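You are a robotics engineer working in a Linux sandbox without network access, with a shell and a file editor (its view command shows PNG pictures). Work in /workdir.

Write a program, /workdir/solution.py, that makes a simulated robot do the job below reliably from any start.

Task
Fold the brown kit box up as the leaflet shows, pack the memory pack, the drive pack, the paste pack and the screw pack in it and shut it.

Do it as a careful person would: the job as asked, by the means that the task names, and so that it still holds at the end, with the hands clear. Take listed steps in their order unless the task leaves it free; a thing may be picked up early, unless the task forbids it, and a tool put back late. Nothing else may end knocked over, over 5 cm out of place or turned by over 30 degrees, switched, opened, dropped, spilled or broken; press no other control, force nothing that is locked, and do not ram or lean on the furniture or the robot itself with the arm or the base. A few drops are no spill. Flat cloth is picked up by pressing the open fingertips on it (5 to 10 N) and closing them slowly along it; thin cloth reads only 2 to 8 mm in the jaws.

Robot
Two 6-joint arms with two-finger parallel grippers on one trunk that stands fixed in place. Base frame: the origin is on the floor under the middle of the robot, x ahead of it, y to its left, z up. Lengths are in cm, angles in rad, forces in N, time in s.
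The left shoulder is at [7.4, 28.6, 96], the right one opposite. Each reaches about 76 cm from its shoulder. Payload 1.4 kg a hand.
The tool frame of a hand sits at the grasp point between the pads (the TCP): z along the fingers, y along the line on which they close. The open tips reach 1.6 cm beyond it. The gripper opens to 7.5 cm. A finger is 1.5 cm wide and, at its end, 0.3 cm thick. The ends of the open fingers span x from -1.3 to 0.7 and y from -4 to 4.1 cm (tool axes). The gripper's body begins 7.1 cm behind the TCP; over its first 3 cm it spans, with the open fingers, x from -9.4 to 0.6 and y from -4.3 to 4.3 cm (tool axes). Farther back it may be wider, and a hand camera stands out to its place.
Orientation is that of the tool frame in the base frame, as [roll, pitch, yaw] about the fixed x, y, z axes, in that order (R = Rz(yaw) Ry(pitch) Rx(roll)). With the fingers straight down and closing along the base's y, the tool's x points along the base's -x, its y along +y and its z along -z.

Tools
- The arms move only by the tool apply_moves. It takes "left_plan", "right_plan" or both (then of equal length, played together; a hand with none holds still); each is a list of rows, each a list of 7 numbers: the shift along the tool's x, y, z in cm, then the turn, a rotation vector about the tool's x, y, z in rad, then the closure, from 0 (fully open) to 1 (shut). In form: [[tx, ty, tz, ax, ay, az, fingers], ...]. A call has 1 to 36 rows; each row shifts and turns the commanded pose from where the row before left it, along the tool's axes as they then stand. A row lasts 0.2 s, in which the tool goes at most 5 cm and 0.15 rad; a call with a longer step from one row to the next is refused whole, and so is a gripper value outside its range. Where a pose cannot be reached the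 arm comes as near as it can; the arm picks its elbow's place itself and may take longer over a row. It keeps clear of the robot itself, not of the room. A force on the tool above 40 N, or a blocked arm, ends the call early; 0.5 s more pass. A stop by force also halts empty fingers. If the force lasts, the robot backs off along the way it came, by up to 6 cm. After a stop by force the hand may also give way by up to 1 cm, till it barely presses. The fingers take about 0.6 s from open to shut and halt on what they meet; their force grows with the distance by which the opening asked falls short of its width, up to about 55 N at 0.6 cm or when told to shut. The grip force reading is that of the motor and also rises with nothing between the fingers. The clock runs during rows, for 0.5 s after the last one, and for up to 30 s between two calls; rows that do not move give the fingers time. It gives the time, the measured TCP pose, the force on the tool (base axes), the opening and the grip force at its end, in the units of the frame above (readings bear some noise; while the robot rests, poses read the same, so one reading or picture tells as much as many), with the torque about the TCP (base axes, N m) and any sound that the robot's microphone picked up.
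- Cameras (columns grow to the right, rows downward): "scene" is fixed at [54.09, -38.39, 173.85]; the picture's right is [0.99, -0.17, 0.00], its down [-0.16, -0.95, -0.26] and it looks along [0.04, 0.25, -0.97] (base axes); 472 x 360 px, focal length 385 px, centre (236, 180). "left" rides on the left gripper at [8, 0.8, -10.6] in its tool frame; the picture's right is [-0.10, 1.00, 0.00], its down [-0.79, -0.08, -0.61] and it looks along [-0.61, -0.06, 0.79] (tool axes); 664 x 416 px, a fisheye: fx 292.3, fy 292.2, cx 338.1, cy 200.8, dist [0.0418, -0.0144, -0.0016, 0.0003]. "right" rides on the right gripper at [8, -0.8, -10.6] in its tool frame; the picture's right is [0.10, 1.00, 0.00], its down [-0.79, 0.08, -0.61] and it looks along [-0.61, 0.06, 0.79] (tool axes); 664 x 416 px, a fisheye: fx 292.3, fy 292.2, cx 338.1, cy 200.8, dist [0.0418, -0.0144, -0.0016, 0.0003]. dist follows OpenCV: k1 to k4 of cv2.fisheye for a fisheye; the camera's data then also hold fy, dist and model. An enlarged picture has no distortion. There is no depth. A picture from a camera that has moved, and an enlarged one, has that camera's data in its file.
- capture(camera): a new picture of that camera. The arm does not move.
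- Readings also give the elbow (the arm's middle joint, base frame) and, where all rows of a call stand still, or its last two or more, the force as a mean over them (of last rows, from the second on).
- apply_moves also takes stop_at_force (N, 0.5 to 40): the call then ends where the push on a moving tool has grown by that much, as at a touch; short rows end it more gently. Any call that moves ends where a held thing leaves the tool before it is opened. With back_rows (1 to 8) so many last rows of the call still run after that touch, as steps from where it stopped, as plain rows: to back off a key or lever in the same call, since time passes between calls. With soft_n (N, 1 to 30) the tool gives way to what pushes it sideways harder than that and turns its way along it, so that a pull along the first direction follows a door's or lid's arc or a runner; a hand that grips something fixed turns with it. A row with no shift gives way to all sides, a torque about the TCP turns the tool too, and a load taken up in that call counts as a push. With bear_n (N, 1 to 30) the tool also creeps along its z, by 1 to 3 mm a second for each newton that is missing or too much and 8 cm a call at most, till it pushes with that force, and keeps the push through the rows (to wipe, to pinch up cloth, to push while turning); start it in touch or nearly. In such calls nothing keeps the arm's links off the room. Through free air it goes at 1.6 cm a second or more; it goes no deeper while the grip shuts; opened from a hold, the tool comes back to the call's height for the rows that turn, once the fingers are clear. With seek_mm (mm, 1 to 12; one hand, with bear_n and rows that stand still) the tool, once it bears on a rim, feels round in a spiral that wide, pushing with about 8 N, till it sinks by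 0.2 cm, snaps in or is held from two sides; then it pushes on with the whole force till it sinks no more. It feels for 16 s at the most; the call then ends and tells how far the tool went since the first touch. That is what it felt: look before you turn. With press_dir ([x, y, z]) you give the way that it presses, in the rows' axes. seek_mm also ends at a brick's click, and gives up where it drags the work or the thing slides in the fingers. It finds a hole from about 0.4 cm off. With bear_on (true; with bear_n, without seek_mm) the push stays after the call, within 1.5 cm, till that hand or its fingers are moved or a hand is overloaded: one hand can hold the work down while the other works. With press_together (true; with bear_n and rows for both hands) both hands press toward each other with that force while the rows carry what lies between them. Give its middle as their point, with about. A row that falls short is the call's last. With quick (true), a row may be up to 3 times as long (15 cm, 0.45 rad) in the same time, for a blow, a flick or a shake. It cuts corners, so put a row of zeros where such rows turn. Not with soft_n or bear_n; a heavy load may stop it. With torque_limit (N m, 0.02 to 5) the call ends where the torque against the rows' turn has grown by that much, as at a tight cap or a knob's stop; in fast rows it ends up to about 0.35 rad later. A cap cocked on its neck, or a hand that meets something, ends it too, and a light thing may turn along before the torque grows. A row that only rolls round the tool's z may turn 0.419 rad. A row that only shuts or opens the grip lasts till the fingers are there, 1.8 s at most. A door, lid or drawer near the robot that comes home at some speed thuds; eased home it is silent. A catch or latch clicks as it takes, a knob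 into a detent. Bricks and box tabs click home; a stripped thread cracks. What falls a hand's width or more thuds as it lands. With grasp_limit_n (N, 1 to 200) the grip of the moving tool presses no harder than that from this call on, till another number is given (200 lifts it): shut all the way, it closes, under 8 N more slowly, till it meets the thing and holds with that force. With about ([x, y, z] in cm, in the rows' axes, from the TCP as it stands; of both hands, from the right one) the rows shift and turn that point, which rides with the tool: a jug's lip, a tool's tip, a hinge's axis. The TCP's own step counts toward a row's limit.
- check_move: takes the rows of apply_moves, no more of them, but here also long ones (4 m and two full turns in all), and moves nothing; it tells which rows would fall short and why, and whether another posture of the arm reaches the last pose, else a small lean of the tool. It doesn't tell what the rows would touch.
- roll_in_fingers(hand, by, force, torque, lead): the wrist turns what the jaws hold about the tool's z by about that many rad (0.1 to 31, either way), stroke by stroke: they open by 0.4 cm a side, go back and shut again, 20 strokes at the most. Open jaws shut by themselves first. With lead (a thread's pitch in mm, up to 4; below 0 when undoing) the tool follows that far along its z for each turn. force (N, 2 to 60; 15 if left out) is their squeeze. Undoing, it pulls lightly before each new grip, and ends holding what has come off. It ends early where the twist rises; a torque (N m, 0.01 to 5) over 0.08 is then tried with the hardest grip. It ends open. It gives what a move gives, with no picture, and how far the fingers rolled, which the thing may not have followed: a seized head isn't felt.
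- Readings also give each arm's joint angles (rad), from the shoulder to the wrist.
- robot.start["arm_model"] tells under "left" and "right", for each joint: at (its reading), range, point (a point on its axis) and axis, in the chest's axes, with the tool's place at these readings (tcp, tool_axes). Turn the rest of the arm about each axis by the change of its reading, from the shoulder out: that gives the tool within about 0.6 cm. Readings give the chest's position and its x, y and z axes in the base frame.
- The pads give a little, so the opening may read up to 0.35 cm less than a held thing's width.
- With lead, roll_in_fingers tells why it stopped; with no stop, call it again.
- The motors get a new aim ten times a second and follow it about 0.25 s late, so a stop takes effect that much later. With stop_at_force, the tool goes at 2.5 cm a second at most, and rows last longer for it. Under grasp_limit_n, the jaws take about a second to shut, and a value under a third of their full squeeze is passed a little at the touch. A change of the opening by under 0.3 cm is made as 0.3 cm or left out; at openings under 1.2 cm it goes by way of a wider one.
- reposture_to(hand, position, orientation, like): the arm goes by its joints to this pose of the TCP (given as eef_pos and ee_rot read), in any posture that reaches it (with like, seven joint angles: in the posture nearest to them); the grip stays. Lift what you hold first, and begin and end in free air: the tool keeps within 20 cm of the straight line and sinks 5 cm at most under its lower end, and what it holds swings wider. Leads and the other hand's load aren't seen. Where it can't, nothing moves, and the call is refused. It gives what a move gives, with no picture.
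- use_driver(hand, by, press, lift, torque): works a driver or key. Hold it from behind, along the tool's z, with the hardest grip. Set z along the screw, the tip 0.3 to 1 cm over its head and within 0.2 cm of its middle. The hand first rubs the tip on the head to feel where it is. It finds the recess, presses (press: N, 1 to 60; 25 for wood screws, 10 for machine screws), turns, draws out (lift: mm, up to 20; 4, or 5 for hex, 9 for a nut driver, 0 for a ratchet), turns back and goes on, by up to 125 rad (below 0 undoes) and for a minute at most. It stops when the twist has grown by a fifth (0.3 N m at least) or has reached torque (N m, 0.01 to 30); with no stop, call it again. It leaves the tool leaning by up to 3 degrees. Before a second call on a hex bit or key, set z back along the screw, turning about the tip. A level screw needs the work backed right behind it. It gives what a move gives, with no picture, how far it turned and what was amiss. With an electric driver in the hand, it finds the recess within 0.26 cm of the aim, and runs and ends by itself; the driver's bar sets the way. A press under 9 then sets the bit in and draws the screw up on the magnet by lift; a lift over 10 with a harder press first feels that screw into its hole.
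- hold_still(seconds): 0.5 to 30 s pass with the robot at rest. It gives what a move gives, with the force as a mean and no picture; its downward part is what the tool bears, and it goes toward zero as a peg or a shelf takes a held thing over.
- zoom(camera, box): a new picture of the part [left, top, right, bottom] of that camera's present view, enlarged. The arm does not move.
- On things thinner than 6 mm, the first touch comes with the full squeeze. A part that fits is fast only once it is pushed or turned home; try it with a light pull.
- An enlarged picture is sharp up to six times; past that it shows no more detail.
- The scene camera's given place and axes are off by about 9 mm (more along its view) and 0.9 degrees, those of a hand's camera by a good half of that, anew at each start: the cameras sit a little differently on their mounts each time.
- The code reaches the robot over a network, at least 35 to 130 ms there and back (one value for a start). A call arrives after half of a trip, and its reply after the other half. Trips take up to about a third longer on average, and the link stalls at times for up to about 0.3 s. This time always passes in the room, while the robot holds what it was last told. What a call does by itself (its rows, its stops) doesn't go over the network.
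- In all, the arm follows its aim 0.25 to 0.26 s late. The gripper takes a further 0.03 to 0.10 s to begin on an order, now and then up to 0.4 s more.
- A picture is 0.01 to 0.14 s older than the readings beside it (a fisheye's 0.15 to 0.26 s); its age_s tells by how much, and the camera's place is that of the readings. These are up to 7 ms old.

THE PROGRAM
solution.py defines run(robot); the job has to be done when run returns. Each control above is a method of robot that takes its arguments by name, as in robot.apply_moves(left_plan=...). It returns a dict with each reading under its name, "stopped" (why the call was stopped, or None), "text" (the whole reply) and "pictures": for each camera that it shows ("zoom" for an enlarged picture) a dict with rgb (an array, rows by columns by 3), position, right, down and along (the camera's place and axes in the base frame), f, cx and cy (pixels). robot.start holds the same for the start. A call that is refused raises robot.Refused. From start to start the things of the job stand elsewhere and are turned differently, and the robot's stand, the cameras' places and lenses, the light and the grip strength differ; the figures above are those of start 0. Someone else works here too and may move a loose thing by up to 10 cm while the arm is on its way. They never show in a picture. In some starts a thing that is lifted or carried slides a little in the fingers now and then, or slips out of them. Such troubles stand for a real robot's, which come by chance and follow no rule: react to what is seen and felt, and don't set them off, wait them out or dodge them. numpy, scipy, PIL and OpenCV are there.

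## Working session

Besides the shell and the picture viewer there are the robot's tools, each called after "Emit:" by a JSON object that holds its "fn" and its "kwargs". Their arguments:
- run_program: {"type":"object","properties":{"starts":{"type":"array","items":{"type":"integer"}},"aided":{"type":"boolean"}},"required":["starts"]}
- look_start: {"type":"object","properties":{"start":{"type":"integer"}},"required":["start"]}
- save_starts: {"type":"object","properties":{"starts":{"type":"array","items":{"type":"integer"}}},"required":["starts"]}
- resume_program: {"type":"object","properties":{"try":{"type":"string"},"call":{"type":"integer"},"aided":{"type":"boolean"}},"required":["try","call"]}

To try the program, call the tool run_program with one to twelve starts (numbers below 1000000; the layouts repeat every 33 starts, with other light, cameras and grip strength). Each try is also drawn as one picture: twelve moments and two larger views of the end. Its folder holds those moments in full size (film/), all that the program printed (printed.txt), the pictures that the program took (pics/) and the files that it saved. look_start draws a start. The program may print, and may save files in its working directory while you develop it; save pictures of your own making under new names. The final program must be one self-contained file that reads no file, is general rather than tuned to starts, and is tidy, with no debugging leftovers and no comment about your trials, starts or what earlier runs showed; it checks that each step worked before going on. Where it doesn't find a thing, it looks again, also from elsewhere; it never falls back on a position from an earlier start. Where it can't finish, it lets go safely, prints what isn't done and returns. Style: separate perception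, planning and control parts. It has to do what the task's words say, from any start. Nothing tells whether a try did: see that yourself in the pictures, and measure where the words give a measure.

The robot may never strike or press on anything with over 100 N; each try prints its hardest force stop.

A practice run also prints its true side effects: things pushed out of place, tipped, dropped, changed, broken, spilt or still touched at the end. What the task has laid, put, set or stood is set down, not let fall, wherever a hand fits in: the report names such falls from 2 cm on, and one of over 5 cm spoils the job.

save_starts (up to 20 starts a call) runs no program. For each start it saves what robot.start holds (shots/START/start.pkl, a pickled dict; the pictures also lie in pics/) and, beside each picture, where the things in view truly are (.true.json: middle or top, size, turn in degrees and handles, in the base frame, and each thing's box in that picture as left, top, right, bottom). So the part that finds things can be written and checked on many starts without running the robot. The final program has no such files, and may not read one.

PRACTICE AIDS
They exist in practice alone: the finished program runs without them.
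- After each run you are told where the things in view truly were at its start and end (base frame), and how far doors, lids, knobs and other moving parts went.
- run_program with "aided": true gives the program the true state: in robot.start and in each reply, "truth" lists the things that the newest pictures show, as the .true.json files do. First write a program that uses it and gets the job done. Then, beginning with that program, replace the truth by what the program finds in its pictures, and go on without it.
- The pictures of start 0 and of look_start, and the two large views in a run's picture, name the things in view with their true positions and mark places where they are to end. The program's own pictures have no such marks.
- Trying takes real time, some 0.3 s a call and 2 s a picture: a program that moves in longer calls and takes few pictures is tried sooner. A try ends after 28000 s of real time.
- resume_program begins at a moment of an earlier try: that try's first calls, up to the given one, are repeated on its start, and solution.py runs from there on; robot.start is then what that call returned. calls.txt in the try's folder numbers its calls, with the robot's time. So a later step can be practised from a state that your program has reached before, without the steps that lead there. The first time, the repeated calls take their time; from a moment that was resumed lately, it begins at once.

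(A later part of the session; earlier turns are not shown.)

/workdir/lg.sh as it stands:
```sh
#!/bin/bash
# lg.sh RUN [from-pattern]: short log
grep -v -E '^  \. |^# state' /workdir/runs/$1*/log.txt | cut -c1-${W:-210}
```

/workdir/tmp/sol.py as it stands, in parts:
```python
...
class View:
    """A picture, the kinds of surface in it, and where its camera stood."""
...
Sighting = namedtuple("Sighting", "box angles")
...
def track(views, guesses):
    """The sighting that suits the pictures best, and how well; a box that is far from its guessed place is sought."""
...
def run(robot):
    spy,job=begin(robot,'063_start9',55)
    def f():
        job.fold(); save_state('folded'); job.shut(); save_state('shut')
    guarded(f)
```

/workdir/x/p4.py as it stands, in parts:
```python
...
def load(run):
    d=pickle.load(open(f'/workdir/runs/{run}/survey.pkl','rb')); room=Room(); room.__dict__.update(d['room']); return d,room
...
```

```bash
cd /workdir; ./lg.sh 064
```

```text
move 40.0,10.0,-35.0 via 40.0,10.0,-35.0 press {'l': [-7.0, 20.0], 'r': [6.0, -14.0]}
 look68 0.45 d -0.0,-0.1,0.5 [41.2,10.0,-34]  | ERR 
TASK lift the lid left cost 1.9 z 0.2,-0.1,-1.0 hold 3.0,-3.5,-15.5 t=121 real=26
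 look86 0.42 d -0.1,0.0,-0.0 [41.2,10.0,-33] lid=10 | ERR lid-3
TASK fold lid to 66 left cost 1.2 z 0.6,-0.0,-0.8 hold 3.0,0.0,-8.0 t=147 real=51
 look105 0.42 d 0.0,0.0,-0.0 [41.2,10.0,-33] lid=19 | ERR 
TASK fold sideL to 88 left cost 1.9 z 0.6,-0.4,-0.7 hold 0.0,0.0,-9.8 t=177 real=75
 look131 0.43 d -0.1,0.1,0.1 [41.2,9.9,-34] lid=16 sideL=41 | ERR 
TASK fold sideR to 88 right cost 2.0 z -0.4,0.7,-0.6 hold -0.0,-0.0,-9.8 t=222 real=106
 look160 0.43 d -0.1,0.1,0.3 [41.2,9.9,-34] lid=16 sideL=41 sideR=45 | ERR 
TASK fold sideL to 149 left cost 1.3 z 0.2,-0.3,-0.9 hold 3.0,-3.5,-8.0 t=271 real=142
 look191 0.44 d -0.0,0.1,0.1 [41.4,9.8,-34] lid=16 sideL=86 earL=-12 heelL=-12 sideR=45 | ERR 
TASK fold sideR to 149 right cost 1.3 z -0.3,0.5,-0.8 hold -6.0,3.5,-8.0 t=326 real=184
 look221 0.40 d -0.0,0.0,0.0 [41.2,9.8,-35] lid=16 sideL=86 earL=-12 heelL=-12 sideR=91 earR=-28 heelR=-28 | ERR heelR+112
  ASSIST ['heelR']
TASK fold heelL left cost 2.6 z 0.3,-0.2,-0.9 hold -0.0,-3.5,-8.0 t=375 real=234
 look247 0.43 d -0.1,0.1,-0.0 [41.2,9.8,-35] lid=16 sideL=80 earL=-12 heelL=89 sideR=91 earR=-28 heelR=-28 | ERR 
TASK fold earR right cost 3.5 z -0.5,0.5,-0.7 hold -0.0,3.5,-8.0 t=424 real=310
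 look272 0.44 d -0.1,0.1,-0.2 [41.2,9.8,-35] lid=17 sideL=80 earL=-12 heelL=89 sideR=86 earR=84 heelR=-28 | ERR 
move 38.0,8.0,7.0 via 38.0,8.0,7.0 pinch {'l': [-10.0, 0.0]}
 look286 0.45 d -0.2,0.0,-0.3 [38.4,8.0,7] lid=17 sideL=80 earL=-12 heelL=89 sideR=86 earR=84 heelR=-28 | ERR lid-3
TASK fold earL right cost 2.9 z 0.0,0.6,-0.8 hold 3.0,3.5,-8.0 t=521 real=406
 look312 0.47 d -0.1,0.0,0.1 [38.4,8.0,7] lid=17 sideL=79 earL=91 heelL=89 sideR=86 earR=84 heelR=-28 | ERR back+4 lid-4
move 38.0,8.0,21.0 via 38.0,8.0,21.0 pinch {'l': [-10.0, 0.0]}
 look326 0.45 d -0.0,-0.0,0.8 [38.4,7.8,20] lid=17 sideL=79 earL=91 heelL=89 sideR=86 earR=84 heelR=-28 | ERR 
TASK fold heelR left cost 2.7 z -0.3,-0.3,-0.9 hold 0.0,-3.5,-8.0 t=599 real=496
 look355 0.44 d -0.1,0.1,0.1 [37.9,7.4,19] lid=17 sideL=79 earL=86 heelL=89 sideR=84 earR=84 heelR=85 | ERR 
TASK fold sideL to 97 right cost 1.6 z 0.0,0.6,-0.8 hold 3.0,-0.0,-8.0 t=646 real=552
 look377 0.47 d -0.1,0.2,0.0 [37.9,7.4,19] lid=17 sideL=87 earL=86 heelL=89 sideR=84 earR=84 heelR=85 | ERR wingL-3
TASK fold front to 88 right cost 1.3 z 0.0,0.6,-0.8 hold -6.0,0.0,-8.0 t=680 real=589
  !! 708.8 ['right hand out of reach, approached as far as the arm can: row 1 (row 1: the arm would meet the other arm; short by 0.6 cm and 0
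  NOT THROUGH m 0.1,-0.2,-0.3 f 0.1,0.4,-0.4 [37.9,7.6,19] front=30
 look405 0.47 d -0.1,0.1,0.4 [37.9,7.6,19] front=30 lid=16 sideL=87 earL=86 heelL=88 sideR=84 earR=84 heelR=85 | ERR 
TASK fold front to 88 right cost 1.1 z 0.0,0.2,-1.0 hold -0.0,3.5,-8.0 t=728 real=645
 look427 0.46 d -0.1,0.1,0.4 [37.9,7.6,19] front=48 lid=16 sideL=87 earL=89 heelL=88 sideR=84 earR=84 heelR=85 | ERR inner+3
TASK tuck the inner wall in right cost 1.2 z 0.0,0.3,-1.0 hold 0.0,3.5,-8.0 t=770 real=695
 look453 0.44 d -0.2,-0.0,0.3 [38.0,7.5,19] front=90 top=80 inner=99 lid=16 sideL=89 earL=90 heelL=88 sideR=91 earR=90 heelR=85 | ERR top-10 back+3 earL-7 earR-6
  ASSIST ['top', 'earL', 'earR']
TASK press the front wall home left cost 0.0 z 0.0,0.0,-1.0 None t=812 real=754
  !! 824.0 ['heard: click, click']
 look467 0.46 d -0.1,0.0,0.4 [38.0,7.5,19] front=90 top=81 inner=98 lid=16 sideL=89 earL=90 heelL=88 sideR=91 earR=90 heelR=85 | ERR inner+11
  ASSIST ['inner']
move 32.0,10.0,-70.0 via 32.0,10.0,-70.0 pinch {'l': [9.0, 0.0]}
 look481 0.48 d 0.1,0.1,0.4 [32.3,10.0,-70] front=90 top=81 inner=98 lid=16 sideL=89 earL=90 heelL=88 sideR=92 earR=90 heelR=85 | ERR top-4 earL-10
  ASSIST ['earL']
TASK fold wingL to 166 left cost 1.8 z 0.6,-0.0,-0.8 hold -0.0,16.0,-10.0 t=864 real=809
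 look510 0.42 d -0.1,0.0,0.2 [32.7,9.2,-69] front=90 top=81 inner=98 lid=16 sideL=89 earL=90 heelL=88 wingL=93 sideR=92 earR=90 heelR=85 | ERR front-7 top-9 back+4 lid-4 earL-5 wingL+6 heelR+3
  ASSIST ['front', 'top']
TASK fold lid to 66 left cost 1.4 z 0.8,-0.0,-0.6 hold 6.0,-0.0,-8.0 t=914 real=859
 look533 0.46 d 0.0,-0.1,0.3 [32.7,9.2,-69] front=90 top=81 inner=98 lid=23 sideL=89 earL=90 heelL=88 wingL=93 sideR=92 earR=90 heelR=85 | ERR inner-28 earL-6 earR-6
  ASSIST ['inner', 'earR']
TASK fold wingR to 166 right cost 1.9 z -0.7,0.4,-0.6 hold -0.0,16.0,-10.0 t=956 real=903
 look564 0.42 d 0.0,-0.0,0.4 [35.0,9.2,-85] front=90 top=81 inner=98 back=-2 lid=16 sideL=89 earL=90 heelL=88 wingL=93 sideR=92 earR=90 heelR=85 wingR=96 | ERR top-7 earL-8 earR-7 wingR-4
  ASSIST ['top', 'earL', 'earR']
Traceback (most recent call last):
  File "solution.py", line 2411, in guarded
    try: f()
         ~^^
  File "solution.py", line 2416, in f
    job.fold(); save_state('folded'); job.shut(); save_state('shut')
    ~~~~~~~~^^
  File "solution.py", line 2307, in fold
    while cover_tasks(self.room.angles):
          ~~~~~~~~~~~^^^^^^^^^^^^^^^^^^
  File "solution.py", line 1810, in cover_tasks
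    tasks = tasks or [sweep_task("flap", 112, 64, FLAP_STATION, 3.0)] * (angles["flap"] < 50)
                     ~~~~~~~~~~~~~~~~~~~~~~~~~~~~~~~~~~~~~~~~~~~~~~~~~^~~~~~~~~~~~~~~~~~~~~~~
TypeError: can't multiply sequence by non-int of type 'numpy.bool'
```

```bash
cd /workdir; sed -n 222,274p runs/064_start9/calls.txt | awk '{printf "%s:%.1f%s ", $1, $2-p, substr($4,1,1); p=$2}'; echo; grep -E "check" runs/064_start9/log.txt | awk '{printf "%s %s %s | ", $2,$3,$5}'; echo; grep -A22 "TASK fold wingR" runs/064_start9/log.txt | cut -c1-100; cat > x/tr.py <<'EOF'
from draw import *
import sol
def load_look(f):
    V,G,found,t=pickle.load(open(f,'rb')); views=[]
    for lens,side,P,piv in V:
        v=View({**lens,'rgb':cv2.imdecode(lens['rgb'],1)}); v.pose=P; v.piv=piv; views.append(v)
    return views,[Sighting(*g) for g in G],Sighting(*found),t and Sighting(*t)
sol.pivot=lambda v:v.piv if getattr(v,'piv',None) is not None else v.eye
if __name__=='__main__':
    import cProfile,pstats
    def f():
        for p in sorted(glob.glob('/workdir/runs/064*/look_*.pkl'))[::4]:
            t0=time.time(); views,G,found,t=load_look(p); t1=time.time(); s,r=track(views,G); print(p[-8:-4],'%.1f %.1f'%(t1-t0,time.time()-t1),end=' | ')
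    cProfile.run('f()','/tmp/pr'); pstats.Stats('/tmp/pr').sort_stats('cumtime').print_stats(12)
EOF
cd x; OPENBLAS_NUM_THREADS=1 timeout 300 python3 tr.py | cut -c1-150 | grep -v '^$'
```

```text
222:381.5a 223:5.4a 224:1.1h 225:0.1c 226:2.0a 227:0.8a 228:0.8a 229:0.7a 230:2.2a 231:1.0a 232:1.2a 233:1.2a 234:1.1a 235:1.5a 236:1.1a 237:1.2a 238:1.2a 239:1.2a 240:6.5h 241:3.2a 242:2.1a 243:4.4a 244:1.7a 245:1.1h 246:0.1c 247:0.0c 248:26.6a 249:4.5a 250:1.0h 251:0.1c 252:2.0a 253:2.2a 254:1.0a 255:0.8a 256:1.3a 257:1.2a 258:1.4a 259:1.1a 260:1.0a 261:1.1a 262:1.0a 263:1.0a 264:0.9a 265:6.6h 266:3.2a 267:2.0a 268:2.3a 269:1.9a 270:1.1h 271:0.1c 272:0.1c 273:6.9a 274:4.7a 
check59 60/140 -0.1,0.2,-0.0 | check72 44/88 0.1,0.2,-0.1 | check90 49/93 0.1,0.0,-0.2 | check109 32/66 -0.2,0.0,-0.6 | check135 60/138 -0.0,0.0,-0.0 | check164 50/104 0.0,0.1,-0.2 | check195 32/72 0.0,-0.2,0.0 | check225 73/159 -0.0,-0.0,-0.1 | check251 41/105 0.1,-0.2,0.1 | check276 32/109 0.1,-0.1,-0.0 | check290 39/88 0.0,-0.1,-0.0 | check316 55/140 -0.4,-0.0,-0.1 | check330 49/101 0.1,-0.0,-0.3 | check359 32/71 -0.0,-0.2,0.1 | check381 56/110 0.1,-0.3,0.0 | check409 52/113 -0.0,-0.2,-0.2 | check431 32/75 0.0,-0.2,-0.2 | check457 51/105 0.1,-0.1,-0.1 | check471 44/100 -0.1,0.1,-0.3 | check485 32/69 -0.2,0.0,-0.5 | check515 69/140 0.0,-0.1,0.3 | check537 38/75 0.1,0.1,-0.0 | 
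TASK fold wingR to 166 right cost 1.9 z -0.7,0.4,-0.6 hold -0.0,16.0,-10.0 t=956 real=903
  . check537 38/75 d 0.1,0.1,-0.0
  . under m -0.0,-0.2,-0.1 f 0.2,-0.4,-0.4 [32.7,9.2,-69] 
  . hold m -0.2,-0.0,-0.2 f -0.0,-0.1,-8.8 [33.1,9.4,-69 TILT17] wingR=14
  . ~ m 0.1,0.0,-0.2 f -1.8,-1.0,3.2 [33.1,9.4,-69 TILT17] wingR=16
  . ~ m 0.2,0.0,-0.2 f -2.5,-1.4,4.2 [33.1,9.4,-69 TILT17] wingR=28
  . ~ m -0.2,0.0,0.2 f -2.6,-1.2,3.5 [33.1,9.4,-69 TILT17] wingR=51
  . ~ m -0.5,-0.0,0.4 f -1.7,-1.6,2.4 [33.1,9.4,-69 TILT17] wingR=72
  . ~ m 0.1,-0.1,0.1 f -3.2,-0.6,0.3 [33.1,9.4,-69 TILT17] wingR=72
  . ~ m 0.2,-0.1,-0.1 f -3.6,-0.4,-0.7 [33.1,9.4,-69 TILT17] wingR=85
  . ~ m 0.1,-0.1,-0.2 f -3.1,-0.8,-0.5 [33.1,9.4,-69 TILT17] wingR=101
  . ~ m 0.2,-0.1,-0.4 f -2.9,-0.7,-1.2 [33.1,9.4,-69 TILT17] wingR=120
  . ~ m 0.3,-0.1,-0.3 f -2.8,-0.4,-1.5 [33.1,9.4,-69 TILT17] wingR=132
  . ~ m 0.2,-0.2,-0.3 f -2.3,-0.0,-1.7 [33.1,9.4,-69 TILT17] wingR=148
  . ~ m 0.3,-0.2,-0.2 f -2.1,0.6,-2.5 [33.1,9.4,-69 TILT17] wingR=161
  . over m 0.3,-0.1,-0.2 f -2.1,0.6,-2.5 [33.1,9.4,-69 TILT17] wingR=163
  . away m 0.2,-0.1,-0.3 f -0.3,0.0,-0.4 [33.1,9.4,-69 TILT17] wingR=98
  . through m 0.3,-0.3,-0.5 f -0.6,0.1,-0.5 [32.6,9.2,-69 TILT3] wingR=96
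 look564 0.42 d 0.0,-0.0,0.4 [35.0,9.2,-85] front=90 top=81 inner=98 back=-2 lid=16 sideL=89 earL=90
  ASSIST ['top', 'earL', 'earR']
Traceback (most recent call last):
  File "solution.py", line 2411, in guarded
    try: f()
0068 0.0 0.3 | 0160 0.0 0.3 | 0272 0.0 0.3 | 0355 0.0 0.3 | 0453 0.0 0.6 | 0533 0.0 0.6 | Tue Dec 29 12:01:31 2026    /tmp/pr
         976057 function calls (975903 primitive calls) in 2.601 seconds
   Ordered by: cumulative time
   List reduced from 301 to 12 due to restriction <12>
   ncalls  tottime  percall  cumtime  percall filename:lineno(function)
        1    0.000    0.000    2.603    2.603 {built-in method builtins.exec}
        1    0.001    0.001    2.603    2.603 <string>:1(<module>)
        1    0.001    0.001    2.601    2.601 /workdir/x/tr.py:11(f)
        6    0.000    0.000    2.401    0.400 /workdir/tmp/sol.py:625(track)
        6    0.002    0.000    1.635    0.272 /workdir/tmp/sol.py:615(refine)
       28    0.078    0.003    1.303    0.047 /workdir/tmp/sol.py:531(fit)
      624    0.097    0.000    1.229    0.002 /workdir/tmp/sol.py:481(visible_edges)
      218    0.011    0.000    1.092    0.005 /workdir/tmp/sol.py:511(panel_scores)
   106/58    0.000    0.000    0.766    0.013 {built-in method builtins.max}
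       12    0.000    0.000    0.766    0.064 /workdir/tmp/sol.py:627(best)
       30    0.000    0.000    0.766    0.026 /workdir/tmp/sol.py:628(<genexpr>)
     1248    0.306    0.000    0.766    0.001 /workdir/tmp/sol.py:472(card_depth)
```

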